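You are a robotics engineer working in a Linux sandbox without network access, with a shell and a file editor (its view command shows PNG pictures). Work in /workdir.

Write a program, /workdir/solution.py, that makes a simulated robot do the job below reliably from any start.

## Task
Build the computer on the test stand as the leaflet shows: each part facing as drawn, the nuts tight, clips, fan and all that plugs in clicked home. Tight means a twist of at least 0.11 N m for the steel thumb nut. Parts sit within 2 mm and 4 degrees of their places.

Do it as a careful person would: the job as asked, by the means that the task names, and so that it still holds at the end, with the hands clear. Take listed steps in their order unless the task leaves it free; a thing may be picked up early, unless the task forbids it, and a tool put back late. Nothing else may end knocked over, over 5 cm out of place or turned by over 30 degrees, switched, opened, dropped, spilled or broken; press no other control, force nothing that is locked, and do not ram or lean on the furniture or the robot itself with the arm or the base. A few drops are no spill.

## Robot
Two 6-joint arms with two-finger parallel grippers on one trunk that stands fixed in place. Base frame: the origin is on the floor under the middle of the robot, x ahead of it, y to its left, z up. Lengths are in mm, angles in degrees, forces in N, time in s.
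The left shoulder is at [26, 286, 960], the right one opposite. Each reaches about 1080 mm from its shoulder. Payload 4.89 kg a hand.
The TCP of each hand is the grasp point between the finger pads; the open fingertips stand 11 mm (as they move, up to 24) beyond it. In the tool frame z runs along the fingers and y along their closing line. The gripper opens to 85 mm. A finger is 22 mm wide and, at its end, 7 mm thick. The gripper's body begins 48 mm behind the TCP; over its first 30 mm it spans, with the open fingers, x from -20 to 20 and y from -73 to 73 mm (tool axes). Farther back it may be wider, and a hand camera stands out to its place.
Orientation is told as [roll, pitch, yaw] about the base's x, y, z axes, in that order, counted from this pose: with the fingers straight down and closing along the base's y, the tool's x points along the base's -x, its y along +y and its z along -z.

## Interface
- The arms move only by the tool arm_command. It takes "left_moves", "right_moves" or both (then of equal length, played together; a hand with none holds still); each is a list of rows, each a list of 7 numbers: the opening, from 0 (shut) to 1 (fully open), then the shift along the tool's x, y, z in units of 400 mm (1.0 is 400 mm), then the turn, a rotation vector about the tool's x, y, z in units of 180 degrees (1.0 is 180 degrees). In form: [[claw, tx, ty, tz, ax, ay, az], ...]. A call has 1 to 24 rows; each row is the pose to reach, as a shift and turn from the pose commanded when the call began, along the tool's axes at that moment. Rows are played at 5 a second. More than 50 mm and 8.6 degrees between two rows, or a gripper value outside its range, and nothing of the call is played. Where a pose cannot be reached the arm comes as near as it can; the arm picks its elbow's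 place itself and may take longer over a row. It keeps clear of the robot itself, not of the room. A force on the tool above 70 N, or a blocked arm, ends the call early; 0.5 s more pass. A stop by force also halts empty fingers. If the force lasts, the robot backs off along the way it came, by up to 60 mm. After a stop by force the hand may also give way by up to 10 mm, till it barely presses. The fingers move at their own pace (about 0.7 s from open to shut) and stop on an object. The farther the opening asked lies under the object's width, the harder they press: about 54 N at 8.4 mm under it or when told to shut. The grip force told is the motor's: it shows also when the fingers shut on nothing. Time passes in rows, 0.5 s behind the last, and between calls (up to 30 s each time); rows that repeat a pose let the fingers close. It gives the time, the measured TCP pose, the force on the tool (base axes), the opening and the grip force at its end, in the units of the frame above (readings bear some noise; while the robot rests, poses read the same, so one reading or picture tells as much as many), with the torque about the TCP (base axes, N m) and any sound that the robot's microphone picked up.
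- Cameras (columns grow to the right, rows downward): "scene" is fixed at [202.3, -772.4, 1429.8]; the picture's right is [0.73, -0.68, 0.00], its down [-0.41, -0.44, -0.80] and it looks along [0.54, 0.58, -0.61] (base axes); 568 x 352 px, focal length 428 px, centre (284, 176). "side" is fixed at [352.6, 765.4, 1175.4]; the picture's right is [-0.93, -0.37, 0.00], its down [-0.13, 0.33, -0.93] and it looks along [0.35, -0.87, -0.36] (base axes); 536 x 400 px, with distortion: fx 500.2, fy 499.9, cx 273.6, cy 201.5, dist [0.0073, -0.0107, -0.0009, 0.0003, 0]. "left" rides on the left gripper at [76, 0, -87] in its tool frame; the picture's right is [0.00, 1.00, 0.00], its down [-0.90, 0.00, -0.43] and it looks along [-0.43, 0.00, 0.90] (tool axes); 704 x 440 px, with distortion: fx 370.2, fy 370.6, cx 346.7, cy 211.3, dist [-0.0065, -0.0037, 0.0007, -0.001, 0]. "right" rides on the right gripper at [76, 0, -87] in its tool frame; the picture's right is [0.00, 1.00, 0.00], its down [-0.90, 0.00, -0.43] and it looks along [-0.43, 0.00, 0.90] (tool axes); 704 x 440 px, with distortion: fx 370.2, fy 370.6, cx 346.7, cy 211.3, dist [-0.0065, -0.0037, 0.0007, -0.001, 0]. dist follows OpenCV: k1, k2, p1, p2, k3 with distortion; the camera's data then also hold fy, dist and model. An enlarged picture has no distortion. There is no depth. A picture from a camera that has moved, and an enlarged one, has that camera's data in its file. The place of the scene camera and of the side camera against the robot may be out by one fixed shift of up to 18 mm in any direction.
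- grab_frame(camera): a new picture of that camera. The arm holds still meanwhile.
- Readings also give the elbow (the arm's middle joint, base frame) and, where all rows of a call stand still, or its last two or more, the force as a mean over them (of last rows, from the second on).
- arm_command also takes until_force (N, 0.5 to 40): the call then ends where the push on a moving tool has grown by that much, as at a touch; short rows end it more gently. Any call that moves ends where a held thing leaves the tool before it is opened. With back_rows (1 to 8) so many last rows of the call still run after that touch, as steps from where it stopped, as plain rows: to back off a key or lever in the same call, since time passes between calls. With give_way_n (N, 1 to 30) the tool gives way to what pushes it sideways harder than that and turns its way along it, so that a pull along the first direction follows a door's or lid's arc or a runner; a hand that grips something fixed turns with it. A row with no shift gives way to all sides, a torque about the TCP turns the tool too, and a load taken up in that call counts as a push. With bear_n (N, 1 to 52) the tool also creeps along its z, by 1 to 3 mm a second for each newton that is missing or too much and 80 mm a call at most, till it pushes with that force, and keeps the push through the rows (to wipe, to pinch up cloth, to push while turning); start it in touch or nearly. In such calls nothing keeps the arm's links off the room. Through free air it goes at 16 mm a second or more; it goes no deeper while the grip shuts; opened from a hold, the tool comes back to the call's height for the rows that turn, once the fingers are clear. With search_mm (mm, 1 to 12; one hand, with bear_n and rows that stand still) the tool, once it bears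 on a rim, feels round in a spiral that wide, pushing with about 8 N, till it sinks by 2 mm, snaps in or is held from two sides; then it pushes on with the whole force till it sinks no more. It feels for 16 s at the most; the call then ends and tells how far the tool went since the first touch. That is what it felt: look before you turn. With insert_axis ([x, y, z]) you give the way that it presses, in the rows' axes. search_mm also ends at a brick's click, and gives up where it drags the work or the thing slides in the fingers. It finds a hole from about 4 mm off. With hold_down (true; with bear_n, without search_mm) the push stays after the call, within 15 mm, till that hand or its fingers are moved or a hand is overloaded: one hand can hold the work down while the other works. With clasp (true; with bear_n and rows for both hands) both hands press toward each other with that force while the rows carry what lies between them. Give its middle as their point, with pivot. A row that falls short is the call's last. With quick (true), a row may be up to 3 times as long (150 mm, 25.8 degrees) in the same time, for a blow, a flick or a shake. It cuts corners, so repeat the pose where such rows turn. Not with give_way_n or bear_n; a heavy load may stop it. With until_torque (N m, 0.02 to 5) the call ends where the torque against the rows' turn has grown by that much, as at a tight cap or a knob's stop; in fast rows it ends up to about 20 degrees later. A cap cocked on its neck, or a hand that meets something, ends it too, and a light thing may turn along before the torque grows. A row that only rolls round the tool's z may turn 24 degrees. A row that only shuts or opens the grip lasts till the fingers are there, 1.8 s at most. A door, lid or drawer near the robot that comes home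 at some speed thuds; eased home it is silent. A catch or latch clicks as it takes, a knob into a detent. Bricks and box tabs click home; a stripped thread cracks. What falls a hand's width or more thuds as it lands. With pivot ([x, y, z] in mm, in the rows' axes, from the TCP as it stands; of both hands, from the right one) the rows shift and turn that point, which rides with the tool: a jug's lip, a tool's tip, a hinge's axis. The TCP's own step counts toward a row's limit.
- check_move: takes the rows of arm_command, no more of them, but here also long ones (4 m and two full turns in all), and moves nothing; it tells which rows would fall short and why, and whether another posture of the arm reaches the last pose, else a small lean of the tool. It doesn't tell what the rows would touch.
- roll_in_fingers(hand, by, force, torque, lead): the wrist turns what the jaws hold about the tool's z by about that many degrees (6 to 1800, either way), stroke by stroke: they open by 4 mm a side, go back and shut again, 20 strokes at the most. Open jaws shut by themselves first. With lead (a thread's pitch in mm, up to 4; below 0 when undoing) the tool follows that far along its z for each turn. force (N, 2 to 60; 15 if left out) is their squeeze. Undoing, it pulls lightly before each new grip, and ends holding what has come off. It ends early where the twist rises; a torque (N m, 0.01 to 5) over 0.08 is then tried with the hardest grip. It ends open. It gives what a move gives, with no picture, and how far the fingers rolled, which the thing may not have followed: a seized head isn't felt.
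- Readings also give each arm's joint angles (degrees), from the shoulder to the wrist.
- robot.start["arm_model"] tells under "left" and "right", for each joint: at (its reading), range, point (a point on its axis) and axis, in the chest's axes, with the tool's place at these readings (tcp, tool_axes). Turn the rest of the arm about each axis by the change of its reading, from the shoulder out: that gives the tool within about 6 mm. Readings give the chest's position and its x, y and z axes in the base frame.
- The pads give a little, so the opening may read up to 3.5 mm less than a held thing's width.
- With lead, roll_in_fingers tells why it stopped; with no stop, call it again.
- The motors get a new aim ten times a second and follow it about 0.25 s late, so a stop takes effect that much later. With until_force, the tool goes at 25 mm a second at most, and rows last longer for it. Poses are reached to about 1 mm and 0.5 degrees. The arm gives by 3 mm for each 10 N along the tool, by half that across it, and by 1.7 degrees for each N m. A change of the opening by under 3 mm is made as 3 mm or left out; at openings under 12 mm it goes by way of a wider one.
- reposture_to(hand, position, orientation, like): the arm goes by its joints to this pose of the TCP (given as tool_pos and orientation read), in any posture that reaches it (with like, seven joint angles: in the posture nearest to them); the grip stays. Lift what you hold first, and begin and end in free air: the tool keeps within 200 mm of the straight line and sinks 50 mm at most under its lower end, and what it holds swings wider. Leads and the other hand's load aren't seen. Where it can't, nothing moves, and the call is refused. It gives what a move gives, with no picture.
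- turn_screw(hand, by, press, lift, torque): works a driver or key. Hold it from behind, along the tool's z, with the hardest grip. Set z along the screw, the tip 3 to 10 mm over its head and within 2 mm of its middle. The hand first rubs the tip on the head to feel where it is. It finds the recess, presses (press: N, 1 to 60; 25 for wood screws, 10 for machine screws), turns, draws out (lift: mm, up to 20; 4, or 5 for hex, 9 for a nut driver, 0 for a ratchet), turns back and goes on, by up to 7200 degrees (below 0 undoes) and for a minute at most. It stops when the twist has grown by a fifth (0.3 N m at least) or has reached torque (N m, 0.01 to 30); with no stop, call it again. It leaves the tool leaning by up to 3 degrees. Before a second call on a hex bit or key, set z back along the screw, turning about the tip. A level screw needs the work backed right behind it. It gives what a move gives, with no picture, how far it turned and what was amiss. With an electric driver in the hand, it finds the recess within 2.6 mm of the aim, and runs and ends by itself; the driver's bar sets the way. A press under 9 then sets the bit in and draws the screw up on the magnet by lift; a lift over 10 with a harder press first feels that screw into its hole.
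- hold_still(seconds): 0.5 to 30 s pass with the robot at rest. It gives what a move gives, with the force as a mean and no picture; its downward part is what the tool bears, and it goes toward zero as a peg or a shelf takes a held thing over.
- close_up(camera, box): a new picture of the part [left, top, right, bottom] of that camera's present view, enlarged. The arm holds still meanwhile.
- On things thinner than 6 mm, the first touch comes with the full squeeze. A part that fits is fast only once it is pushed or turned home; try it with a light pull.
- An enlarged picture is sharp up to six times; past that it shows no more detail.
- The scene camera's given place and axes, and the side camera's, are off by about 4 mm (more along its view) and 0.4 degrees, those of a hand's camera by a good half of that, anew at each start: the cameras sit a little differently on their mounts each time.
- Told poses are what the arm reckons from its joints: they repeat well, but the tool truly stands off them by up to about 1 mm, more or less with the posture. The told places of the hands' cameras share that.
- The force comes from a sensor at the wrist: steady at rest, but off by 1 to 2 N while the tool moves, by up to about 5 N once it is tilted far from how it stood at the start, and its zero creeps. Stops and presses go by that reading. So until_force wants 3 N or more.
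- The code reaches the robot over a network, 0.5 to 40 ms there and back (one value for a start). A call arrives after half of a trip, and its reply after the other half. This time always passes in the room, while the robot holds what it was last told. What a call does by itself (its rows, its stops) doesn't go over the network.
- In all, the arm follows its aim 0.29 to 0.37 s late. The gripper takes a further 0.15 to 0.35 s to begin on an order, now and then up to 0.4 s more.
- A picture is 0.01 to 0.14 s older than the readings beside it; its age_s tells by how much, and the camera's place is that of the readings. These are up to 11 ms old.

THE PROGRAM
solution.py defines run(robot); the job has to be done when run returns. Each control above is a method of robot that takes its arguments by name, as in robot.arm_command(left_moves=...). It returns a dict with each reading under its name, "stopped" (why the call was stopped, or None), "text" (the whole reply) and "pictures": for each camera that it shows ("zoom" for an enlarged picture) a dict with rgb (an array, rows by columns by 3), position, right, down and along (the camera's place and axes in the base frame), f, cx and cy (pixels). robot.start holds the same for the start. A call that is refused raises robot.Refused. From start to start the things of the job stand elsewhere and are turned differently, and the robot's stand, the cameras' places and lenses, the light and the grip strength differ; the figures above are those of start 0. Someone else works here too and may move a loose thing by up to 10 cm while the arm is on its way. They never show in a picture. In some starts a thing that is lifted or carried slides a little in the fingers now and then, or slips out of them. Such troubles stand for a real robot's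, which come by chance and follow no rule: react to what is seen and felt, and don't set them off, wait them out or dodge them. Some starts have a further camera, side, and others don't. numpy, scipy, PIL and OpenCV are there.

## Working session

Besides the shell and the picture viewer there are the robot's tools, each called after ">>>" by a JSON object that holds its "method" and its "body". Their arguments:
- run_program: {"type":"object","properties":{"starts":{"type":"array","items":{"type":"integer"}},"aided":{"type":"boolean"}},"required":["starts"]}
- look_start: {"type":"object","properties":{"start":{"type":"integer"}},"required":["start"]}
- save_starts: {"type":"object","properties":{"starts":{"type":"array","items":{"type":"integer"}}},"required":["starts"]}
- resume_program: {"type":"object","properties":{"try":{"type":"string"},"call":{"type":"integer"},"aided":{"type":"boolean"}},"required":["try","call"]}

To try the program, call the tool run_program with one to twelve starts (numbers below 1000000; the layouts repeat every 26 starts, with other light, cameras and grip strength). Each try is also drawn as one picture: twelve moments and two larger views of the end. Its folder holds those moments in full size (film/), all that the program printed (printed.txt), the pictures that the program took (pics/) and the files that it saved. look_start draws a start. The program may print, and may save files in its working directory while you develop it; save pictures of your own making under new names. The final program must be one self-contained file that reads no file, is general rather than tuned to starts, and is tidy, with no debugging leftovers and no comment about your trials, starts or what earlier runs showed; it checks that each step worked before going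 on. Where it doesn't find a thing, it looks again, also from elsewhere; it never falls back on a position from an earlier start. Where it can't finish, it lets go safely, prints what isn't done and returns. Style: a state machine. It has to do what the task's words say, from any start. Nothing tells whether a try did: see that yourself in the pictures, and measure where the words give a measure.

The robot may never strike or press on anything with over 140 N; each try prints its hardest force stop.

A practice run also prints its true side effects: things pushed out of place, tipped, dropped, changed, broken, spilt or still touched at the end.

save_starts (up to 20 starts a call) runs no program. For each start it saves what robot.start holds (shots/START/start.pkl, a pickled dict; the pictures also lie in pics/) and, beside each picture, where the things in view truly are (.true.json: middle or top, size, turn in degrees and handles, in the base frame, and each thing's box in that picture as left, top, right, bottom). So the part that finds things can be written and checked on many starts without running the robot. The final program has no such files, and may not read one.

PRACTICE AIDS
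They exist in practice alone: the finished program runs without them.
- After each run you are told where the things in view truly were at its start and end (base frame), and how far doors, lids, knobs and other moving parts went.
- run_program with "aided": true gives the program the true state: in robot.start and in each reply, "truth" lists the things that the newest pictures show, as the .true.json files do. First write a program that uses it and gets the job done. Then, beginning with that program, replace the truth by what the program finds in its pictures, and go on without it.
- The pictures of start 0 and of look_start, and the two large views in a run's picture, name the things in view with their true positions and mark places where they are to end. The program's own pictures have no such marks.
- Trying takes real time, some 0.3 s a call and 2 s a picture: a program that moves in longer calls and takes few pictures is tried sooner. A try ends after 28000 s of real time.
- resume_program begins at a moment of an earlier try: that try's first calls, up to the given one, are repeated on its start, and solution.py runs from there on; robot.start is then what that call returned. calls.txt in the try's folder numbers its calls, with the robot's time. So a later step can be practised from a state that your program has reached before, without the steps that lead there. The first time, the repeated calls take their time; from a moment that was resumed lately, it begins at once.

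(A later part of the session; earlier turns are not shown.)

```bash
cd /workdir; cat src/h_detect.py src/i_scene.py
```

```text
# ----------------------------------------------------------------------------
# Finding things: templates are tried on the view from above, and the best places are fitted.
# ----------------------------------------------------------------------------

EDGE_BINS = 8
UNSEEN = 0.45


class Template:
    """What a kind shows from above with one side up: patches of colour and edges, as probe points."""

    def __init__(self, kind, up):
        shape, size = kind.shape, 110
        self.rest = shape.resting(up)
        grain = shape.radius / 50
        above = View(np.zeros((size, size, 3), np.uint8), 5000 / grain, (54.5, 54.5), pose(EZ * 5000, np.diag([1, -1, -1])), 1.0)
        pixels = np.indices((size, size), float).reshape(2, -1).T
        depth, owner, colours, _ = trace([(shape, self.rest)], above, pixels)
        points = above.position + above.rays(pixels) * np.where(owner == 0, depth, 5000)[:, None]
        broad, thin = [], []
        for colour in np.unique(colours[owner == 0], axis=0):
            mask = np.all(colours == colour, axis=1).reshape(size, size)
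            cells = mask.sum() * (grain / kind.cell) ** 2
            patch = np.random.default_rng(0).permutation(points[mask.ravel()])[:int(np.clip(math.sqrt(cells), 4, 16))]
            if cells > 10:
                width = 2 * (ndimage.distance_transform_edt(mask).max() - 0.5) * grain
                (broad if width > 1.4 * kind.cell else thin).append((tuple(colour), patch, cells))
        telling = max(broad + thin, key=lambda patch: length(colour_features(patch[0])[1:]))
        mostly_broad = sum(cells for _, _, cells in broad) > 2.3 * sum(cells for _, _, cells in thin)
        self.patches = broad + [patch for patch in thin if patch is telling or not mostly_broad]
        edges = EdgeSamples(shape, self.rest, above, 0.1)
        chosen = np.searchsorted(np.cumsum(edges.clear) / edges.clear.sum(), (np.arange(32) + 0.5) / 32)
        self.edge_headings = np.degrees(np.arctan2(-edges.across[chosen, 1], edges.across[chosen, 0]))
        self.probes = np.concatenate([patch for _, patch, _ in self.patches] + [edges.points[chosen]])
        self.sizes = np.array([len(patch) for _, patch, _ in self.patches] + [len(chosen)])
        self.radius = float(length(points[owner == 0, :2]).max())
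        turns = kind.turns if abs(up[2]) > 0.5 else 1
        count = 1 if turns == ROUND else math.ceil(2 * math.pi * self.radius / turns / (1.6 * kind.cell))
        self.yaws = np.arange(count) * 360.0 / turns / count


@functools.lru_cache(maxsize=None)
def template_of(kind, up):
    return Template(kind, vec(*up))


class TopView:
    """A view laid on a level plane round a point, with maps of where each colour and each edge direction shows."""

    def __init__(self, view, middle, radius, rim, cell, shows):
        self.view, self.cell, self.level = view, cell, middle[2]
        self.size = 2 * int((1.1 * (radius + rim) + 10) / cell) + 1
        self.corner = middle[:2] - cell * (self.size // 2)
        rows, columns = np.indices((self.size, self.size))
        self.places = self.corner + cell * np.stack([columns, rows], -1)
        points = np.dstack([self.places, np.full(rows.shape, self.level)])
        pixels, depth = view.project(points)
        self.seen = view.holds(pixels, 1) & (depth > 20) & ~view.behind_fingers(pixels)
        stride = int(np.clip(round(0.5 * cell * view.scale_at(middle)), 1, 4))
        self.features = view.sample(pixels, stride)
        self.edges = self._edge_maps(0.03 + 2 * view.grain(stride))
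        self.any_edge = functools.reduce(np.maximum, self.edges) * self.seen
        self.wanted = self.seen & (length(self.places - middle[:2]) < radius) & shows(view, points)
        self._colours = {}

    def _widened(self, values):
        values = cv2.dilate(np.where(self.seen, values, UNSEEN).astype(np.float32), np.ones((3, 3)))
        return cv2.blur(values, (2, 2), anchor=(0, 0)) / 2 + cv2.blur(values, (2, 2), anchor=(1, 1)) / 2

    def _edge_maps(self, floor):
        gx, gy = (cv2.Sobel(self.features, cv2.CV_32F, *order, scale=0.25) for order in ((1, 0), (0, 1)))
        xx, xy, yy = dot(gx, gx)[..., 0], dot(gx, gy)[..., 0], dot(gy, gy)[..., 0]
        strength = (xx + yy) / (xx + yy + (2 * floor) ** 2)
        double = np.arctan2(2 * xy, xx - yy)
        return [self._widened(strength * np.maximum(np.cos(double - np.float32(2 * np.pi * k / EDGE_BINS)), 0))
                for k in range(EDGE_BINS)]

    def colour(self, colour):
        if colour not in self._colours:
            expected = expected_features(vec(*colour), EZ).astype(np.float32)
            self._colours[colour] = self._widened(colour_match(self.features, expected))
        return self._colours[colour]

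    def _seeds(self, template):
        """The cells round which all of a template's colours, and edges, show in about the right amounts."""
        window = (2 * int(template.radius / self.cell) + 1,) * 2
        amounts = [cv2.boxFilter(np.maximum(self.colour(colour) - UNSEEN, 0), -1, window, normalize=False) / (0.55 * cells)
                   for colour, _, cells in template.patches]
        shares = np.minimum(amounts + [cv2.blur(self.any_edge, window) / 0.25], 1)
        return self.places[(shares.prod(0) > 0.25) & self.wanted]

    def _values(self, template, seeds, probes, every=1):
        """For some of the probes, each yaw (or every second) and each seed, the value of the probe's map."""
        eye, angles = self.view.position, template.yaws[::every]
        points = template.probes[probes]
        grow = ((eye[2] - self.level) / (eye[2] - self.level - points[:, 2]))[:, None, None]
        starts = np.rint((eye[:2] + (seeds - eye[:2]) * grow - self.corner) / self.cell)
        offsets = points[:, None, :1] * direction(angles) + points[:, None, 1:2] * direction(angles + 90)
        patch_layers = np.repeat(EDGE_BINS + np.arange(len(template.patches)), template.sizes[:-1])
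        bins = np.rint((template.edge_headings[:, None] + angles) * EDGE_BINS / 180) % EDGE_BINS
        layers = np.vstack([np.tile(patch_layers[:, None], len(angles)), bins])[probes]
        steps = np.rint(offsets * grow / self.cell) @ (1, self.size, 0) + layers * self.size ** 2
        maps = np.array(self.edges + [self.colour(colour) for colour, _, _ in template.patches])
        return maps.take(steps.astype(np.intp)[:, :, None] + (starts @ (1, self.size)).astype(np.intp)[:, None], mode="clip")

    def matches(self, template, count):
        """The best places of a template, as (score, pose)."""
        seeds, probes = self._seeds(template), np.arange(len(template.probes))
        most = max(80, 6000 // len(template.yaws))
        if len(seeds) > most:
            pieces = np.array_split(seeds, math.ceil(len(seeds) / (4 * most)))
            rough = np.concatenate([self._values(template, piece, probes[::3], 2).sum(0).max(0) for piece in pieces])
            seeds = seeds[np.argsort(-rough)[:most]]
        if not len(seeds):
            return []
        means = np.array([part.mean(0) for part in np.split(self._values(template, seeds, probes), np.cumsum(template.sizes)[:-1])])
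        scores = (means[-1] * np.exp(np.average(np.log(0.05 + 0.95 * means[:-1]), 0, template.sizes[:-1]))).T
        best, found = scores.max(1), []
        while len(found) < count and best.max() > 0.15:
            k = best.argmax()
            found.append((best[k], pose((*seeds[k], self.level), rot(EZ, template.yaws[scores[k].argmax()])) @ template.rest))
            best[length(seeds - seeds[k]) < max(0.35 * template.radius, 10)] = 0
        return found


def candidates(kinds, sights, all_ups=False, shows=lambda view, points: True):
    """Template matches for each kind, the best first, as (score, pose, view).

    Sights are (view, middle, radius); shows tells which points are worth searching in a view.
    """
    found = {kind: [] for kind in kinds}
    for view, middle, radius in sights:
        for cell in {kind.cell for kind in kinds}:
            alike = [kind for kind in kinds if kind.cell == cell]
            top = TopView(view, middle, radius, max(kind.shape.radius for kind in alike), cell, shows)
            for kind in alike:
                for up in kind.ups + kind.other_ups * all_ups:
                    found[kind] += [(*match, view) for match in top.matches(template_of(kind, tuple(up)), 3 * kind.count)]
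    return {kind: sorted(matches, key=lambda match: -match[0]) for kind, matches in found.items()}


def best_views(views, point, count=3):
    """The views that show a point largest, and well inside the picture."""
    rated = []
    for view in views:
        pixel, depth = view.project(point)
        if depth > 20 and view.holds(pixel, 12) and not view.behind_fingers(pixel):
            rated.append((view.scale_at(point) * unit(view.position - point)[2] ** 2, view))
    return [view for _, view in sorted(rated, key=lambda item: -item[0])[:count]]


def judge(kind, placed, views, others):
    """How well a placed thing explains the views, from 0 to about 1."""
    edges = edge_quality(kind.shape, placed, views, others, budget=200, tolerance=0.5)[0]
    return kind.faint * edges * colour_quality(kind.shape, placed, views, others)


def spun(kind, placed, spin):
    """A pose turned about the thing's middle by a rotation given in its own frame."""
    return placed @ pose(kind.shape.centre - spin @ kind.shape.centre, spin)


def look_alikes(kind, placed):
    """The other ways round that have nearly the outline of a pose."""
    spins = [rot(axis, 180) for axis in (EX, EY, EZ)[:0 if kind is NUT else 1 if kind.turns > 1 else 3]]
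    return [spun(kind, placed, spin) for spin in spins + [rot(EZ, 90), rot(EZ, -90)] * (kind is PROCESSOR)]


def near_misses(kind, placed):
    """The poses that a fit may have just missed: levelled, and shifted by one fin."""
    level = spun(kind, placed, rot_between(kind.side_up(placed), placed[2, :3]))
    pitch = EX * 3.55 if kind is COOLER else EY * 4 if kind is STICK else None
    return [level] + ([] if pitch is None else [level @ pose(pitch), level @ pose(-pitch)])


def refine(kind, start, views, others, reach, thorough=False):
    """Fit a kind to views from a rough pose, trying the other ways round, too.  Gives (score, pose)."""
    lean, budget, finest = 12 if kind.grips else 0.3, 250 if thorough else 120, 0.6 if thorough else 1.0

    def rated(placed):
        return judge(kind, placed, views, others) * kind.likelihood(placed), placed

    def fitted(placed, within):
        prior = placed, stiffness((3 * within, 3 * within, 12 if kind.grips else 1), (lean, lean, 10))
        return rated(fit_shape(kind.shape, placed, views, within, prior, others, budget=budget, finest=finest).pose)

    def best_of(results):
        return max(results, key=lambda result: result[0])

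    best = fitted(start, reach)
    if best[0] > 0.08:
        rivals = sorted(map(rated, look_alikes(kind, best[1])), key=lambda result: -result[0])[:1 + thorough]
        best = best_of([best] + [fitted(placed, 2) for score, placed in rivals if score > 0.6 * best[0]])
        best = best_of([best] + [fitted(placed, 2.5) for placed in near_misses(kind, best[1]) * thorough])
    return best


def nut_way_round(placed, axis):
    """A nut's pose with its top toward an axis: its two faces look alike."""
    return placed if placed[:3, 2] @ axis >= 0 else spun(NUT, placed, rot(EY, 180))


def hole_contrasts(placed, views):
    """For a clip's two ends, how much darker the middle is than the rim; not a number for an end that does not show."""
    ring, contrasts = direction(np.arange(0, 360, 30)), []
    for height, outward in ((0, -EZ), (34, EZ)):
        view = min(views, key=lambda v: angle_between(placed[:3, :3] @ outward, v.position - placed[:3, 3]))
        middle, rim = (np.median(view.sample(view.project(apply(placed, ring * radius + EZ * height))[0])[:, 0]) for radius in (1.3, 4.3))
        shows = angle_between(placed[:3, :3] @ outward, view.position - placed[:3, 3]) < 72
        contrasts.append(rim - middle if shows else np.nan)
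    return vec(*contrasts)


def clip_way_round(placed, views):
    """A clip's pose with its hole at the end that shows one."""
    lower, upper = np.nan_to_num(hole_contrasts(placed, views), nan=0.15)
    return placed if lower >= upper else spun(CLIP, placed, rot(EX, 180))


# ----------------------------------------------------------------------------
# The scene: what is where.
# ----------------------------------------------------------------------------

# Boxes in the stand's frame: the benches, the wall, the leaflet's prop, and the neighbours' work on either side.
KEEP_OUT = [((-2000, 2000), (-262, 600), (-740, 0)), ((-2000, 2000), (322, 600), (0, 1200)),
            ((-215, 205), (160, 330), (0, 55)), ((-215, 205), (215, 330), (0, 150)),
            ((-1200, -535), (-230, 330), (0, 55)), ((-1200, -600), (120, 330), (0, 280)),
            ((-1250, -690), (-190, 330), (0, 420)), ((575, 1200), (-330, 100), (0, 45))]
BENCH_AREA = ((-530, 580), (-275, 300))
FREE_BENCH = ((-452, 462), (-240, 280), (0, 0))
SPOT_YAWS = 12
USUAL_BENCH_HEIGHT = 740.0
SURE, LIKELY, POSSIBLE = 0.42, 0.28, 0.2
# The share of its edges that close views confirm of a thing that is really there.
CRISP = 0.46


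class Thing:
    """A thing that was found; seat is its place once it is fitted, and stuck tells that no hand got at it."""

    def __init__(self, kind, placed, score=1.0):
        self.kind, self.pose, self.score = kind, placed, score
        self.seat, self.held, self.exact, self.stuck = None, False, False, False
        self.failed_grasps = []

    @property
    def centre(self):
        return apply(self.pose, self.kind.shape.centre)

    @property
    def body(self):
        return self.kind.shape, self.pose

    @property
    def loose(self):
        return bool(self.kind.grips) and self.seat is None and not self.held

    @property
    def movable(self):
        return self.loose and not self.stuck

    def boxes(self):
        return Boxes.at(self.kind.shape.hull, self.pose)


class Scene:
    """All that is known to be on the bench or in a hand, and the places at which a sighting proved false."""

    def __init__(self, stand):
        self.stand, self.leaflet = Thing(STAND, stand), Thing(LEAFLET, stand @ LEAFLET_BY_STAND)
        self.things = [self.stand, self.leaflet]
        self.false_sightings = []

    @property
    def level(self):
        return self.stand.pose[2, 3]

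    def local(self, points):
        return apply(inverse(self.stand.pose), points)

    def of_kind(self, kind):
        return [thing for thing in self.things if thing.kind is kind]

    def missing(self, kind, score=0.0):
        """How many of a kind are not known with at least that score."""
        return kind.count - sum(thing.score >= score for thing in self.of_kind(kind))

    def near(self, point, gap, but=None):
        """The things, not in a hand, that may come within a gap of a point."""
        return [thing for thing in self.things
                if thing is not but and not thing.held and length(thing.centre - point) < gap + thing.kind.shape.radius]

    def obstacles(self, but=()):
        return Boxes.joined([Boxes.at(KEEP_OUT, self.stand.pose)] + [t.boxes() for t in self.things if t not in but and not t.held])

    def occluders(self, kind, placed, but=None):
        return [thing.body for thing in self.near(apply(placed, kind.shape.centre), kind.shape.radius + 15, but)]

    def plausible(self, kind, placed, but=None):
        """Whether a pose is on the bench or on something, and sunk neither into it nor into another thing."""
        centre = apply(placed, kind.shape.centre)
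        lowest = apply(placed, kind.shape.vertices)[:, 2].min() - self.level
        if not (self.on_bench(centre) and -5 < lowest < 85):
            return False
        near = self.near(centre, kind.shape.radius + 10, but)
        boxes = Boxes.at(kind.shape.hull, placed, 0)
        if lowest > 23 and all(thing is self.leaflet or boxes.gaps(thing.boxes(), 9)[0] >= 9 for thing in near):
            return False
        on_leaflet = apply(inverse(self.leaflet.pose), centre)
        if abs(on_leaflet[0]) < 205 and on_leaflet[2] < 1:
            return False
        points = apply(placed, kind.shape.inside) + 2.5 * EZ * bool(kind.grips)
        rivals = [thing for thing in near if kind in FIXTURES or thing.kind not in FIXTURES + [PEDESTAL]]
        return all(thing.kind.shape.holds(apply(inverse(thing.pose), points)).mean() < 0.15 for thing in rivals)

    def loose_in(self, boxes, but=None):
        """The loose things that reach into boxes, the highest first."""
        return sorted((thing for thing in self.things if thing.movable and thing is not but and thing.boxes().gaps(boxes, 1)[0] < 0),
                      key=lambda thing: -thing.centre[2])

    def lying_on(self, thing):
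        """The loose thing that would be lifted along with this one, if any."""
        def overlap(lifted, still):
            return -Boxes.at(lifted.kind.shape.hull, shifted(lifted.pose, EZ * vec(4, 9, 16)[:, None]), 0).gaps(still.boxes(), 1)[0]

        near = [other for other in self.near(thing.centre, thing.kind.shape.radius, thing) if other.movable]
        return next((other for other in near if overlap(thing, other) > max(1.5, overlap(other, thing) + 0.5)), None)

    def free_spots(self, thing, up, shoulders):
        """Poses, in rounds of SPOT_YAWS, in which a thing can lie with a direction of its own up, and their costs.

        Spots cost more where only one arm reaches them, and near the bench's edge for what may roll.
        """
        attitude = thing.kind.shape.resting(up)
        places, costs = self._places_on_rest(thing) if thing.kind is BOARD else self._free_places(thing, attitude)
        costs += sum(np.maximum(length((places - shoulder)[:, :2]) - 860, 0) / 12 for shoulder in shoulders)
        if thing.kind.turns == ROUND and abs(up[2]) < 0.5:
            costs += np.maximum(FREE_BENCH[1][0] + 50 - self.local(places)[:, 1], 0) / 8
        best = []
        for k in np.argsort(costs)[:np.isfinite(costs).sum()]:
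            if len(best) < 50 and np.sum(length(places[best] - places[k]) < 70) < (50 if thing.kind is BOARD else 8):
                best.append(k)
        spots = pose(places[best, None], self.stand.pose[:3, :3] @ yaws(SPOT_YAWS)) @ attitude
        spots, costs = spots.reshape(-1, 4, 4), np.repeat(costs[best], SPOT_YAWS)
        if thing.kind is BOARD:
            around = [Boxes.at(KEEP_OUT[1:], self.stand.pose)] + [t.boxes() for t in self.things if t.kind not in (BOARD, REST)]
            gaps = Boxes.at(BOARD.shape.hull[:2], spots).gaps(Boxes.joined(around), 6)
            costs += np.where(gaps > 1, 6 / np.maximum(gaps, 1), np.inf)
        return spots, costs

    def _places_on_rest(self, board):
        """Points on the board's rest, which is under where the board has lain unless it was seen, and their costs."""
        middle = next((rest.centre for rest in self.of_kind(REST)), board.centre)
        shifts = np.array([(x, y, 0) for x in range(-45, 46, 15) for y in range(-45, 46, 15)])
        return middle * (1, 1, 0) + (self.level + REST.shape.high[2]) * EZ + shifts, length(shifts) / 25

    def _free_places(self, thing, attitude):
        """Points on the bench, the rack and the block, and their costs by the room that they leave round a thing."""
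        radius = length(apply(attitude, thing.kind.shape.vertices)[:, :2]).max()
        places, rooms = [], []
        for ground in [None] + [holder for holder in self.things if holder.kind in (RACK, BLOCK)]:
            xs, ys, (_, top) = ground.kind.shape.spans[0] if ground else FREE_BENCH
            axes = [np.linspace(low + 0.8 * radius + 6, high - 0.8 * radius - 6, int((high - low) / 15)) for low, high in (xs, ys)]
            grid = apply((ground or self.stand).pose, list(itertools.product(*axes, [top])))
            around = [Boxes.at(KEEP_OUT[1:], self.stand.pose)] + [t.boxes() for t in self.things if t not in (thing, ground)]
            if ground and radius < 20:
                around.append(Boxes.at(ground.kind.shape.spans[1:], ground.pose))
            if not ground or 1.6 * radius + 12 < min(np.ptp(xs), np.ptp(ys)):
                places.append(grid)
                rooms.append(Boxes.at([((0, 0), (0, 0), (-top, 60))], pose(grid)).gaps(Boxes.joined(around), radius + 32) - radius)
        places, rooms = np.concatenate(places), np.concatenate(rooms)
        costs = 80 / np.maximum(rooms, 1) + length(places - self.stand.pose[:3, 3]) / 200 + 20 * (length((places - thing.centre)[:, :2]) < 50)
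        return places, np.where(rooms > 3, costs, np.inf)

    def meeting_places(self):
        """Points at which two hands may meet, and their costs: low over the bench is best."""
        places = np.array(list(itertools.product((-400, -290, -190, 0, 190, 290, 400), (-330, -195, -70), (75, 125, 190))))
        return apply(self.stand.pose, places), places[:, 2] / 80 + 4 * (places[:, 1] < BENCH_AREA[1][0]) + (places[:, 0] == 0)

    def covered(self, point, view):
        """Whether a view shows a known part round a point."""
        parts = [thing.body for thing in self.near(point, 10) if thing.kind.grips]
        return np.mean(trace(parts, view, view.project(point + 4.5 * direction(np.arange(0, 360, 60)))[0])[1] >= 0) > 0.6

    def on_bench(self, points):
        x, y, _ = np.moveaxis(self.local(points), -1, 0)
        return (BENCH_AREA[0][0] < x) & (x < BENCH_AREA[0][1]) & (BENCH_AREA[1][0] < y) & (y < BENCH_AREA[1][1])

    def shows(self, view, points):
        """Which points are on the bench and not hidden from a view by the leaflet."""
        eye, ends = (apply(inverse(self.leaflet.pose), place) for place in (view.position, points))
        crossing = eye + (ends - eye) * eye[2] / (eye[2] - ends[..., 2:])
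        hidden = (eye[2] * ends[..., 2] < 0) & (np.abs(crossing[..., 0]) < 208) & (crossing[..., 1] > 10)
        return self.on_bench(points) & ~hidden

    def discover(self, sights, kinds, all_ups=False):
        """Look in the sights for the things of these kinds that are not known for sure."""
        views, kinds = [view for view, _, _ in sights], [kind for kind in kinds if self.missing(kind, SURE) > 0]
        for kind, matches in candidates(kinds, sights, all_ups, self.shows).items():
            wanted, apart = self.missing(kind, SURE), max(0.3 * kind.shape.radius, 9)
            known = [thing.centre for thing in self.of_kind(kind) if thing.score >= SURE and not thing.held]
            known += [place for false_kind, place in self.false_sightings if false_kind is kind]
            found, tried = [thing for thing in self.of_kind(kind) if thing.score < SURE], []
            self.things = [thing for thing in self.things if thing not in found]
            matches.sort(key=lambda match: -match[0] * kind.likelihood(match[1]) * (0.4 if self.covered(match[1][:3, 3], match[2]) else 1))
            for _, start, view in matches:
                centre = apply(start, kind.shape.centre)
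                sure = [thing.centre for thing in found if thing.score >= SURE]
                if len(sure) >= wanted or len(tried) >= 3 * wanted + (16 if all_ups else 6):
                    break
                if any(length((centre - place)[:2]) < apart for place in known + sure):
                    continue
                if any(shift < 4 and turn < 15 for shift, turn in (distance(start, other) for other in tried)):
                    continue
                tried.append(start)
                chosen = [view] + best_views([v for v in views if v is not view], centre, 2 + 2 * (kind.cell > 2))
                score, placed = refine(kind, start, chosen, self.occluders(kind, start), 2.5 * kind.cell + 2)
                score *= 0.6 if kind.cell == 1 and self.covered(centre, view) else 1
                if score > POSSIBLE and self.plausible(kind, placed):
                    found.append(Thing(kind, nut_way_round(placed, EZ) if kind is NUT else placed, score))
            for thing in sorted(found, key=lambda thing: -thing.score):
                if self.missing(kind) > 0 and self.plausible(kind, thing.pose):
                    self.things.append(thing)

    def relocate(self, thing, views, least):
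        """Fit a loose thing exactly to close views.  Tells whether it is there, with at least that share of its edges."""
        kind, others = thing.kind, self.occluders(thing.kind, thing.pose, thing)

        def fitted(start, reach, thorough):
            score, placed = refine(kind, start, views, others, reach, thorough)
            return score * self.plausible(kind, placed, thing), placed

        best = fitted(thing.pose, 7, True)
        if best[0] < 0.55:
            ground = thing.centre * (1, 1, 0) + EZ * max(apply(thing.pose, kind.shape.vertices)[:, 2].min(), self.level)
            matches = candidates([kind], [(view, ground, 12 + 0.5 * kind.shape.radius) for view in views], True)[kind]
            starts = [start for _, start, _ in matches[:4]] + [shifted(thing.pose, rise * EZ) for rise in (7, -7)]
            starts += [shifted(best[1], way * (2 + 2 * kind.cell) * axis) for axis in best[1][:3, :3].T for way in (1, -1)]
            starts += [spun(kind, best[1], rot(axis, lean)) for axis in (EX, EY, EZ) for lean in (18, -18) if abs(best[1][2, :3] @ axis) < 0.8]
            tries = [fitted(start, 2.5 * kind.cell + 2, False) for start in starts]
            for _, start in sorted(tries, key=lambda result: -result[0])[:2]:
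                best = max(best, fitted(start, 2, True), key=lambda result: result[0])
        score, placed = best
        edges = kind.faint * edge_quality(kind.shape, placed, views, others, budget=200, tolerance=0.5)[0]
        if score < POSSIBLE or edges < least:
            return False
        thing.score, thing.exact = max(score, SURE) if edges >= CRISP else LIKELY, True
        if kind is NUT:
            placed = nut_way_round(placed, thing.pose[:3, 2] + 0.1 * EZ)
        thing.pose = clip_way_round(placed, views) if kind is CLIP else placed
        return True

    def unstick(self):
        """Something has been taken away, so each thing deserves a new try."""
        for thing in self.things:
            thing.stuck = False

    def nearest_loose(self, thing):
        """The loose thing that lies nearest to a thing, if it is within a hand's width."""
        gaps = {other: other.boxes().gaps(thing.boxes(), 40)[0] for other in self.things if other.movable and other is not thing}
        return min((other for other in gaps if gaps[other] < 40), key=gaps.get, default=None)

    def find_pedestal(self, sights):
        """The processor's pedestal is under it if that lies high with nothing else to bear it; else it shows."""
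        for processor in self.of_kind(PROCESSOR):
            under = pose(processor.centre * (1, 1, 0) + self.level * EZ, rot(EZ, heading(processor.pose[:3, 0])))
            if processor.pose[2, 3] > self.level + 8 and self.plausible(PEDESTAL, under, processor):
                self.things.append(Thing(PEDESTAL, under))
        self.discover(sights, [PEDESTAL])

    def fit_leaflet(self, views):
        start = self.stand.pose @ LEAFLET_BY_STAND
        prior = start, stiffness((15, 5, 0.3), (0.3, 0.2, 2), self.stand.pose)
        self.leaflet.pose = fit_shape(LEAFLET.shape, start, views, 16, prior, budget=100, finest=2).pose


def find_stand(views):
    """The stand's pose in pictures from high above, or None."""
    sights = [(view, view.on_level(view.centre, USUAL_BENCH_HEIGHT), 420) for view in views]
    results = []
    for _, start, view in candidates([STAND], sights)[STAND][:5]:
        chosen = [view] + best_views([v for v in views if v is not view], start[:3, 3], 2)
        placed = fit_shape(STAND.shape, start, chosen, 16, (start, stiffness(30, (0.3, 0.3, 10))), budget=200, finest=3).pose
        results.append((judge(STAND, placed, chosen, ()), placed))
    score, placed = max(results, key=lambda result: result[0], default=(0, None))
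    return placed if score > POSSIBLE else None


def bench_gain(views, stand=None):
    """The gains that make the commonest greyish colour, round the stand if that is known, the bench's grey."""
    places = [(x, y, 0) for x in range(-400, 400, 12) for y in range(-240, 110, 12) if x < -135 or y < -125]
    colours = []
    for view in views:
        pixels = np.mgrid[:view.width:9, :view.height:9].reshape(2, -1).T if stand is None else view.project(apply(stand, places))[0]
        pixels = pixels[view.holds(pixels) & ~view.behind_fingers(pixels)].astype(int)
        colours.append(cv2.blur(view.rgb, (5, 5))[pixels[:, 1], pixels[:, 0]])
    colours = np.concatenate(colours).astype(float)
    colours = colours[::1 + len(colours) // 800]
    features = colour_features(colours) * (0.4, 1, 1)
    alike = length(features[:, None] - features) < 0.05
    greyish = length(features[:, 1:]) < 0.3
    return np.float32(BENCH / np.median(colours[alike[(alike.sum(1) * greyish).argmax()]], axis=0))
```

```bash
cd /workdir; cat src/n_crew.py; cat src/e_fit.py
```

```text
# ----------------------------------------------------------------------------
# Both arms in the scene: getting about and looking.
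# ----------------------------------------------------------------------------

# Changes to a wished view's tilt, azimuth and range, the smallest first.
WISH_CHANGES = sorted(itertools.product((0, 14, -14, 27, 40), (0, 20, -20, 40, -40, 65, -65, 95, -95), (0, 70, 160, 300)),
                      key=lambda change: abs(change[0]) / 14 + abs(change[1]) / 30 + change[2] / 70)
SURVEY_PLACES = [(x, y) for k, x in enumerate(range(-450, 451, 150)) for y in (-175, -5, 165)[::1 - 2 * (k % 2)]
                 if y < 100 or abs(x) > 160]
SIGHT_RADIUS = 125.0
VIEW_GAP, VIEW_HEIGHT = 18.0, 48.0


def look_for_stand(arms, swings):
    """Draw both arms back and find the stand from high above.  Gives its rough pose, or None."""
    def swing(arm, angle):
        arm.arrive(arm.kinematics.forward(postures_between(arm.kinematics, arm.posture, home_posture(angle))), FULL_OPENING)

    views = []
    for arm in arms:
        swing(arm, HOME_SWING)
    for arm in arms:
        own = []
        for angle in swings:
            swing(arm, angle)
            own.append(arm.look())
        swing(arm, HOME_SWING)
        arm.gain[:] = 1.25 * bench_gain(own)
        views += own
    return find_stand(views)


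class Lookout:
    """Moves the arms through free air, one at a time, and finds things with their cameras."""

    def __init__(self, arms, scene):
        self.arms, self.scene, self.planner = arms, scene, Planner(scene, arms)
        self.other = self.planner.other

    def nearest_arm(self, point):
        return min(self.arms, key=lambda arm: length(arm.kinematics.base - point) + 1e4 * bool(arm.grasp))

    def _in_the_way(self, arm):
        other = self.other(arm)
        return Boxes.joined([self.scene.obstacles(), other.boxes(other.posture, other.opening, other.grasp)])

    def _fly(self, arm, goal, opening):
        rows = find_route(arm, goal, arm.opening if opening is None else opening, self._in_the_way(arm), self.scene.level)
        if rows:
            later = arm.asked if opening is None else opening
            arm.arrive(rows, np.where(np.arange(len(rows)) < len(rows) // 2, min(arm.asked, later), later))
        return bool(rows)

    def park(self, arm):
        """Send an empty hand home."""
        home = arm.kinematics.forward(home_posture())
        if not arm.grasp and distance(arm.aim, home)[0] > 20:
            self._fly(arm, home, FULL_OPENING)

    def travel(self, arm, goal, opening=None):
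        """Bring a hand to a pose, with the other arm out of its way."""
        self.park(self.other(arm))
        if not self._fly(arm, goal, opening):
            raise Trouble(f"there is no clear way for the {arm.name} arm")

    def observe(self, arm, point, half, wish, targets=None, but=None):
        """A picture of a point from as near a wished (tilt, azimuth, range) as reach and a clear sight allow, or None."""
        other = self.other(arm)
        self.park(other)
        eyes = [eye_at(point, *vec(*wish) + change) for change in WISH_CHANGES if wish[0] + change[0] < 72]
        screens = Boxes.joined([other.boxes(other.posture, other.opening)]
                               + [thing.boxes() for thing in self.scene.things if thing is not but and not thing.held])
        obstacles = Boxes.joined([self._in_the_way(arm), Boxes.at([(*BENCH_AREA, (0, VIEW_HEIGHT - VIEW_GAP))], self.scene.stand.pose)])

        @functools.cache
        def hidden(k):
            return np.mean(sight_lines(eyes[k], [point] if targets is None else targets).gaps(screens, 1) < 0)

        def roomy_viewpoints():
            for least, most in ((-1, 0.15), (0.15, 0.6), (0.6, 1)):
                for k, eye in enumerate(eyes):
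                    tools = viewpoints(arm, eye, point)[:8] if least < hidden(k) <= most else []
                    if len(tools):
                        yield from tools[arm.boxes(arm.kinematics.solve(tools), FULL_OPENING).gaps(obstacles, VIEW_GAP) >= VIEW_GAP][:2]

        for tool in itertools.islice(roomy_viewpoints(), 10):
            if self._fly(arm, tool, FULL_OPENING):
                return arm.look(point, half)
        return None

    def calibrate_cameras(self):
        """Find each camera's mount and colour balance, and with them the exact poses of stand and leaflet."""
        stand, found = self.scene.stand, []
        for arm in self.arms:
            self.park(self.other(arm))
            pad_views = []
            for opening in (70, 25):
                arm.set_opening(opening)
                pad_views.append(arm.look(apply(arm.pose, 5 * EZ), max(22, 0.42 * opening)))
            middle = stand.pose[:3, 3] + 10 * EZ
            toward = heading(arm.kinematics.base - middle)
            views = [self.observe(arm, middle, None, (32, toward + turn, 300), but=stand) for turn in (-65, 0, 65)]
            views = [view for view in views if view]
            if not views:
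                raise Trouble(f"the {arm.name} camera cannot get a view of the stand")
            arm.gain[:] = bench_gain(views, stand.pose)
            for view in views:
                view.gain = arm.gain
            rough = fit_shape(STAND.shape, stand.pose, views, 30, finest=4).pose
            found.append((calibrate(arm, pad_views, views, rough, (8, 5, 3, 2, 1.2, 0.8)), views))
        ranges = [np.mean([length(view.position - middle) for view in views]) for _, views in found]
        mean = blend(found[0][0], found[1][0], ranges[0] ** 4 / (ranges[0] ** 4 + ranges[1] ** 4))
        stand.pose = pose(mean[:3, 3], rot(EZ, heading(mean[:3, 0])))
        self.scene.fit_leaflet(found[0][1] + found[1][1])

    def sweep(self, places, tilt, turn, range_mm):
        """Pictures of places, from a side that is turned from the robot's, as sights for Scene.discover."""
        sights = []
        for place in sorted(places, key=lambda place: self.nearest_arm(place).name):
            arm = self.nearest_arm(place)
            view = self.observe(arm, place, None, (tilt, heading(arm.kinematics.base - place) + turn, range_mm), [place + 45 * EZ])
            if view:
                sights.append((view, place, SIGHT_RADIUS * range_mm / 255))
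        return sights

    def survey(self, tilt, turn, shift):
        """Sights of the whole bench."""
        return self.sweep(apply(self.scene.stand.pose, [(x + shift, y, 6) for x, y in SURVEY_PLACES]), tilt, turn, 255)

    def close_views(self, thing):
        """Two enlarged pictures of a thing; a lying clip is seen from one of its ends."""
        arm, shape = self.nearest_arm(thing.centre), thing.kind.shape
        toward = arm.kinematics.base - thing.centre
        tilt, azimuth, apart = 28, heading(toward), 55
        if thing.kind is CLIP and abs(thing.pose[2, 2]) < 0.7:
            tilt, azimuth, apart = 45, heading(thing.pose[:3, 2] * np.sign(thing.pose[:3, 2] @ toward)), 28
        corners = apply(thing.pose, shape.corners)
        targets = 0.8 * corners[np.argsort(corners[:, 2])[4:]] + 0.2 * thing.centre + 3 * EZ
        views = [self.observe(arm, thing.centre, shape.radius + 30, (tilt, azimuth + turn, 190 + 0.6 * shape.radius), targets, thing)
                 for turn in (-apart, apart)]
        return [view for view in views if view]

    def locate(self, thing, least):
        """Find a loose thing exactly, and those of its near neighbours that show well.  Tells whether it is there."""
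        views = self.close_views(thing)
        if not views or not self.scene.relocate(thing, views, least):
            return False
        for other in self.scene.near(thing.centre, thing.kind.shape.radius + 15, thing):
            if other.loose and not other.exact and other.boxes().gaps(thing.boxes(), 22)[0] < 22 and len(best_views(views, other.centre)) > 1:
                self.scene.relocate(other, views, 0.6)
        return True

    def register(self, view, base, point, held=()):
        """Correct a view's place by the stand or the board as it shows round a point.  Gives the correction."""
        radius = 75 if base.kind is BOARD else 200
        others = list(held) + [thing.body for thing in self.scene.near(point, radius, base) if thing.kind.grips]
        seen = fit_shape(base.kind.shape, base.pose, [view], 3, (base.pose, stiffness(1.5, 0.4)), others, (point, radius)).pose
        correction = base.pose @ inverse(seen)
        view.camera, view.blockers = correction @ view.camera, [(shape, correction @ placed) for shape, placed in view.blockers]
        return correction


# ----------------------------------------------------------------------------
# Pictures, and fitting shapes to their edges.
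# ----------------------------------------------------------------------------

DARK, BRIGHT = math.log(55), math.log(220)


def colour_features(rgb):
    """Log brightness, and two colour ratios that shading leaves alone."""
    logs = np.log(np.maximum(np.asarray(rgb, np.float32), 0) + np.float32(12))
    red, green, blue = logs[..., 0], logs[..., 1], logs[..., 2]
    return np.stack([(red + green + blue) / 3, red - green, (red + green) / 2 - blue], -1)


class View:
    """One undistorted picture with its camera; camera is the pose of right, down and along."""

    def __init__(self, rgb, focal, centre, camera, gain):
        self.rgb, self.focal, self.centre, self.camera, self.gain = rgb, focal, np.asarray(centre, float), camera, gain
        self.height, self.width = rgb.shape[:2]
        self.blockers = []
        self.tool = None

    @property
    def position(self):
        return self.camera[:3, 3]

    def project(self, points):
        local = (np.asarray(points, float) - self.position) @ self.camera[:3, :3]
        depth = local[..., 2]
        return self.centre + self.focal * local[..., :2] / np.maximum(depth, 1.0)[..., None], depth

    def rays(self, pixels):
        flat = (np.asarray(pixels, float) - self.centre) / self.focal
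        return np.concatenate([flat, np.ones(flat.shape[:-1] + (1,))], -1) @ self.camera[:3, :3].T

    def on_level(self, pixels, level):
        rays = self.rays(pixels)
        return self.position + rays * ((level - self.position[2]) / np.minimum(rays[..., 2:], -1e-3))

    def holds(self, pixels, border=0):
        return ((pixels[..., 0] >= border) & (pixels[..., 0] <= self.width - 1 - border)
                & (pixels[..., 1] >= border) & (pixels[..., 1] <= self.height - 1 - border))

    def _finger_mask(self):
        """Every fourth pixel that the own fingers hide."""
        mask = np.zeros((self.height // 4 + 1, self.width // 4 + 1), np.uint8)
        for shape, placed in self.blockers:
            for solid in shape.solids:
                corners = np.clip(self.project(apply(placed, solid.vertices))[0] / 4, -5000, 5000)
                cv2.fillConvexPoly(mask, cv2.convexHull(corners.astype(np.int32)), 1)
        return cv2.dilate(mask, np.ones((3, 3))) > 0

    def behind_fingers(self, pixels):
        cells = (np.clip(pixels, 0, (self.width - 1, self.height - 1)) / 4).astype(int)
        return self._finger_mask[cells[..., 1], cells[..., 0]]

    def scale_at(self, point):
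        """Pixels to the millimetre at a point."""
        return self.focal / max(float((point - self.position) @ self.camera[:3, 2]), 20.0)

    def features(self, stride):
        balanced = self.rgb * self.gain
        glare = cv2.inRange(self.rgb, (235, 235, 235), (255, 255, 255)) > 0
        balanced[glare] = 255 * np.min(self.gain)
        return colour_features(cv2.GaussianBlur(balanced, (0, 0), 0.8 * stride))

    def grain(self, stride):
        """The size of feature steps that noise makes."""
        rows = self.features(stride)[::8]
        return float(np.percentile(np.linalg.norm(rows[:, 2 * stride:] - rows[:, :-2 * stride], axis=2), 50))

    def sample(self, pixels, stride=1):
        grid = pixels.astype(np.float32).reshape(len(pixels), -1, 2)
        values = cv2.remap(self.features(stride), grid, None, cv2.INTER_LINEAR, borderMode=cv2.BORDER_REPLICATE)
        return values.reshape(pixels.shape[:-1] + (3,))


def expected_features(colour, normal):
    """Features of a surface colour under light from above, and how much its shade, gloss and tint may vary."""
    lit = np.clip(normal[..., 2:], 0, 1)
    shade = 1.7 - 0.7 * lit
    glossy, deep = (np.all(colour == special, -1, keepdims=True) for special in (STEEL, HOLE))
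    return np.concatenate([colour_features(colour * (0.62 + 0.38 * lit)), shade, 0.3 * glossy, shade + 0.7 * glossy + 5 * deep], -1)


def colour_match(seen, expected):
    """From 1 for a colour as expected down to 0.  A face in the shade may take on the glow of wood."""
    brightness, warm, yellow, shade, gloss, slack = (expected[..., k] for k in range(6))
    tint = np.hypot(warm, yellow)
    scale = np.clip((seen[..., 1] * warm + seen[..., 2] * yellow) / np.maximum(tint ** 2, 1e-3), 0.6, 1.3)
    warmer, yellower = seen[..., 1] - scale * warm, seen[..., 2] - scale * yellow
    glow = np.clip(0.6 * warmer + 0.8 * yellower, 0, 0.5 * (shade - 1))
    off_colour = ((warmer - 0.6 * glow) ** 2 + (yellower - 0.8 * glow) ** 2) / (0.1 * (slack + tint)) ** 2
    gap = np.abs(np.clip(seen[..., 0], DARK, BRIGHT) - np.clip(brightness, DARK, BRIGHT))
    off_brightness = (np.maximum((gap - gloss) / shade - 0.15, 0) / 0.33) ** 2
    return np.exp(-0.5 * np.minimum(off_colour + off_brightness, 30))


class EdgeSamples:
    """Points on the edges that a placed shape shows in a view, with the evidence found across each."""

    def __init__(self, shape, placed, view, reach, others=(), budget=500, region=None):
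        self.view = view
        pixels_per_mm = view.scale_at(apply(placed, shape.centre) if region is None else region[0])
        self.stride = int(min(4, max(1, math.ceil(reach * pixels_per_mm / 16))))
        self._place(shape, placed, budget, region)
        if len(self.points):
            self._keep_visible([(shape, placed)] + list(others) + view.blockers)
        self.count = len(self.points)
        if self.count:
            self._measure(int(min(24, max(4, reach * pixels_per_mm / self.stride))))

    def _place(self, shape, placed, budget, region):
        view = self.view
        eye = apply(inverse(placed), view.position)
        facing = np.einsum("efk,ek->ef", shape.edge_normals, eye - shape.edge_ends.mean(1)) > 0
        edges = np.flatnonzero(np.where(shape.edge_smooth, facing[:, 0] != facing[:, 1], facing.any(1)))
        ends = apply(placed, shape.edge_ends[edges])
        pixels, _ = view.project(ends)
        lengths = np.minimum(np.linalg.norm(pixels[:, 1] - pixels[:, 0], axis=1), 4000)
        bounds = np.r_[0, np.cumsum(lengths)]
        marks = np.arange(1.0, bounds[-1], 3.0)
        which = np.searchsorted(bounds, marks) - 1
        share = (marks - bounds[which]) / lengths[which]
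        tangents = (ends[:, 1] - ends[:, 0])[which]
        points = ends[which, 0] + share[:, None] * tangents
        pixels, depth = view.project(points)
        keep = view.holds(pixels, 4) & (depth > 20)
        if region is not None:
            keep &= np.linalg.norm(points - region[0], axis=1) < region[1]
        keep = np.flatnonzero(keep)
        keep = keep[::max(1, len(keep) // (2 * budget))]
        self.edge, self.share = edges[which[keep]], share[keep]
        self.points, self.pixels, self.depth = points[keep], pixels[keep], depth[keep]
        along = view.project(self.points + tangents[keep] * 1e-3)[0] - self.pixels
        along /= np.maximum(np.linalg.norm(along, axis=1, keepdims=True), 1e-12)
        self.across = np.column_stack([-along[:, 1], along[:, 0]])

    def _keep_visible(self, bodies):
        count = len(self.points)
        gap = 1.5 * self.stride
        sides = np.vstack([self.pixels - gap * self.across, self.pixels + gap * self.across])
        depth, owner, colour, normal = trace(bodies, self.view, sides)
        expected = expected_features(colour, normal).reshape(2, count, -1)
        depth, owner, normal = depth.reshape(2, count), owner.reshape(2, count), normal.reshape(2, count, 3)
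        slack = 0.4 + 5 * gap * self.depth / self.view.focal + 2.5 * bodies[0][0].edge_smooth[self.edge]
        behind = np.minimum(depth - self.depth, 1e3)
        keep = (behind.min(0) > -slack) & ((np.abs(behind) < slack) & (owner == 0)).any(0)
        known = owner >= 0
        change = np.linalg.norm((expected[0] - expected[1])[:, :3], axis=1)
        crease = np.sum(normal[0] * normal[1], axis=1) < 0.9
        keep &= ~known.all(0) | (change > 0.08) | crease | (behind.max(0) > 2 * slack + 1)
        self.clear = np.where(known.all(0), np.clip(change / 0.35, 0.25, 1.0), 1.0)[keep]
        self.expected, self.known = expected[:, keep], known[:, keep]
        for name in ("edge", "share", "points", "pixels", "depth", "across"):
            setattr(self, name, getattr(self, name)[keep])

    def _measure(self, steps):
        """Score each place along each sample's cross line as that sample's edge."""
        stride, rim = self.stride, 3
        line = np.arange(-steps - rim, steps + rim + 1) * float(stride)
        along = np.column_stack([self.across[:, 1], -self.across[:, 0]])[:, None] * stride
        pixels = self.pixels[:, None] + line[None, :, None] * self.across[:, None]
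        profile = sum(self.view.sample(pixels + k * along, stride) for k in (-1.5, 0, 1.5)) / 3
        slope = np.linalg.norm(profile[:, 2:] - profile[:, :-2], axis=2)[:, rim - 2:len(line) - rim]
        before, here, after = slope[:, :-2], slope[:, 1:-1], slope[:, 2:]
        peak = (here >= before) & (here > after)
        self.offsets = line[rim:-rim] + stride * peak * 0.5 * (before - after) / np.minimum(before - 2 * here + after, -1e-6)
        floor = 0.02 + 2 * self.view.grain(stride)
        strength = here ** 2 / (here ** 2 + (1.5 * floor) ** 2) * (here > floor)
        sides = (profile[:, :-2 * rim], profile[:, 2 * rim:])
        match = [colour_match(side, self.expected[k][:, None]) for k, side in enumerate(sides)]
        for k in (0, 1):
            other = colour_match(sides[k], self.expected[1 - k][:, None])
            match[k] = np.where(self.known[k][:, None], match[k], 1 - 0.4 * other)
        self.scores = peak * strength * (0.05 + 0.95 * match[0] * match[1]) * self.view.holds(pixels[:, rim:-rim], 2)

    def pixel_gradient(self):
        """Change of each sample's place along its cross line for a shift of its point."""
        camera = self.view.camera[:3, :3]
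        flat = (self.pixels - self.view.centre) / self.view.focal
        local = np.column_stack([self.across, -np.sum(self.across * flat, axis=1)])
        return (local * (self.view.focal / self.depth)[:, None]) @ camera.T

    def jacobian(self, pivot):
        """The same for a shift of the shape and a turn, in degrees, about a pivot."""
        gradient = self.pixel_gradient()
        return np.hstack([gradient, np.radians(np.cross(self.points - pivot, gradient))])

    def pull(self, predicted, spread):
        """Where each sample's edge most likely lies, and how sure that is."""
        near = self.scores * np.exp(-0.5 * ((self.offsets - predicted[:, None]) / spread) ** 2)
        total = near.sum(1)
        return (near * self.offsets).sum(1) / np.maximum(total, 1e-9), self.clear * total / (total + 0.25)

    def agreement(self, tolerance):
        """For each sample, the score of an edge within the tolerance, in pixels, of its place."""
        return (self.scores * (np.abs(self.offsets) <= tolerance)).max(1)


def moved(placed, change, pivot):
    """The pose after a change of a shift and a turn about a pivot."""
    turn = rot_from_vector(change[3:])
    return pose(pivot + change[:3] + turn @ (placed[:3, 3] - pivot), turn @ placed[:3, :3])


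def change_between(start, end, pivot):
    """The change that moved() needs to take start to end."""
    step = end @ inverse(start)
    return np.r_[apply(step, pivot) - pivot, rot_vector(step)]


def stiffness(shift, turn, axes=None):
    """Information matrix for spreads along and about the given axes (the base's by default)."""
    axes = np.eye(3) if axes is None else axes[:3, :3]
    matrix = np.zeros((6, 6))
    for block, spread in ((slice(0, 3), shift), (slice(3, 6), turn)):
        matrix[block, block] = axes @ np.diag(np.broadcast_to(np.asarray(spread, float), 3) ** -2.0) @ axes.T
    return matrix


def anneal(terms, information, bias, first_spread):
    """Solve for the change that lays samples on edges; terms are (samples, jacobian), spreads in mm."""
    change = np.zeros(len(bias))
    matrix = information
    for spread in np.geomspace(first_spread, first_spread / 3.5, 6):
        matrix, target = information.copy(), bias.copy()
        for samples, jacobian in terms:
            pixels = max(spread * samples.view.focal / float(np.median(samples.depth)), 0.9 * samples.stride)
            found, sureness = samples.pull(jacobian @ change, pixels)
            weight = sureness / pixels ** 2 * min(1.0, 60.0 / samples.count)
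            matrix += jacobian.T @ (jacobian * weight[:, None])
            target += jacobian.T @ (weight * found)
        change = np.linalg.solve(matrix, target)
    return change, matrix


class Fit:
    """The result of fitting: the pose, the share of edges confirmed, and the spread left in mm and degrees."""

    def __init__(self, placed, quality, count, spread):
        self.pose, self.quality, self.count, self.spread = placed, quality, count, spread


def fit_shape(shape, start, views, reach, prior=None, others=(), region=None, budget=500, finest=0.6):
    """Lay a shape's edges on those in the views, from a start that is within reach (mm).

    prior is (pose, information); region is (point, radius) and limits the edges used.
    """
    anchor, information = prior if prior is not None else (start, stiffness(3 * reach, 12))
    placed, matrix = start, information
    reaches = [reach]
    while reaches[-1] > finest:
        reaches.append(max(reaches[-1] * 0.5, finest))
    for reach in reaches:
        pivot = apply(placed, shape.centre) if region is None else region[0]
        found = [EdgeSamples(shape, placed, view, reach, others, budget, region) for view in views]
        terms = [(samples, samples.jacobian(pivot)) for samples in found if samples.count > 3]
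        bias = information @ change_between(placed, anchor, pivot)
        change, matrix = anneal(terms, information, bias, 0.6 * reach)
        placed = moved(placed, change, pivot)
    quality, count = edge_quality(shape, placed, views, others, region, budget, finest / 2)
    return Fit(placed, quality, count, np.sqrt(np.diag(np.linalg.inv(matrix))))


def edge_quality(shape, placed, views, others=(), region=None, budget=500, tolerance=0.3):
    """The share of a placed shape's edges that the views confirm, and the number of samples behind that."""
    total = weight = 0.0
    for view in views:
        samples = EdgeSamples(shape, placed, view, tolerance, others, budget, region)
        if samples.count:
            pixels = max(1.2, tolerance * view.focal / float(np.median(samples.depth)))
            total += float(samples.clear @ np.minimum(samples.agreement(pixels) / 0.5, 1))
            weight += float(samples.clear.sum())
    return total / max(weight, 1.0), int(weight)


def colour_quality(shape, placed, views, others=()):
    """How well the faces of a placed shape show their colours, from 0 to 1; small patches count much."""
    colours, matches = [np.zeros((0, 3))], [np.zeros(0)]
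    for view in views:
        corners = np.clip(view.project(apply(placed, shape.corners))[0], 0, (view.width - 1, view.height - 1))
        xs, ys = np.linspace(corners.min(0), corners.max(0), 36).T
        pixels = np.stack(np.meshgrid(xs, ys), -1).reshape(-1, 2)
        _, owner, colour, normal = trace([(shape, placed)] + list(others) + view.blockers, view, pixels)
        seen = owner == 0
        if seen.any() and np.ptp(corners, axis=0).min() > 2:
            colours.append(colour[seen])
            matches.append(colour_match(view.sample(pixels[seen], 1), expected_features(colour[seen], normal[seen])))
    _, patch, sizes = np.unique(np.concatenate(colours), axis=0, return_inverse=True, return_counts=True)
    if not len(sizes):
        return 0.0
    means = np.bincount(patch.ravel(), np.concatenate(matches)) / sizes
    return float(np.exp(np.average(np.log(0.1 + 0.9 * means), weights=np.sqrt(sizes))))
```

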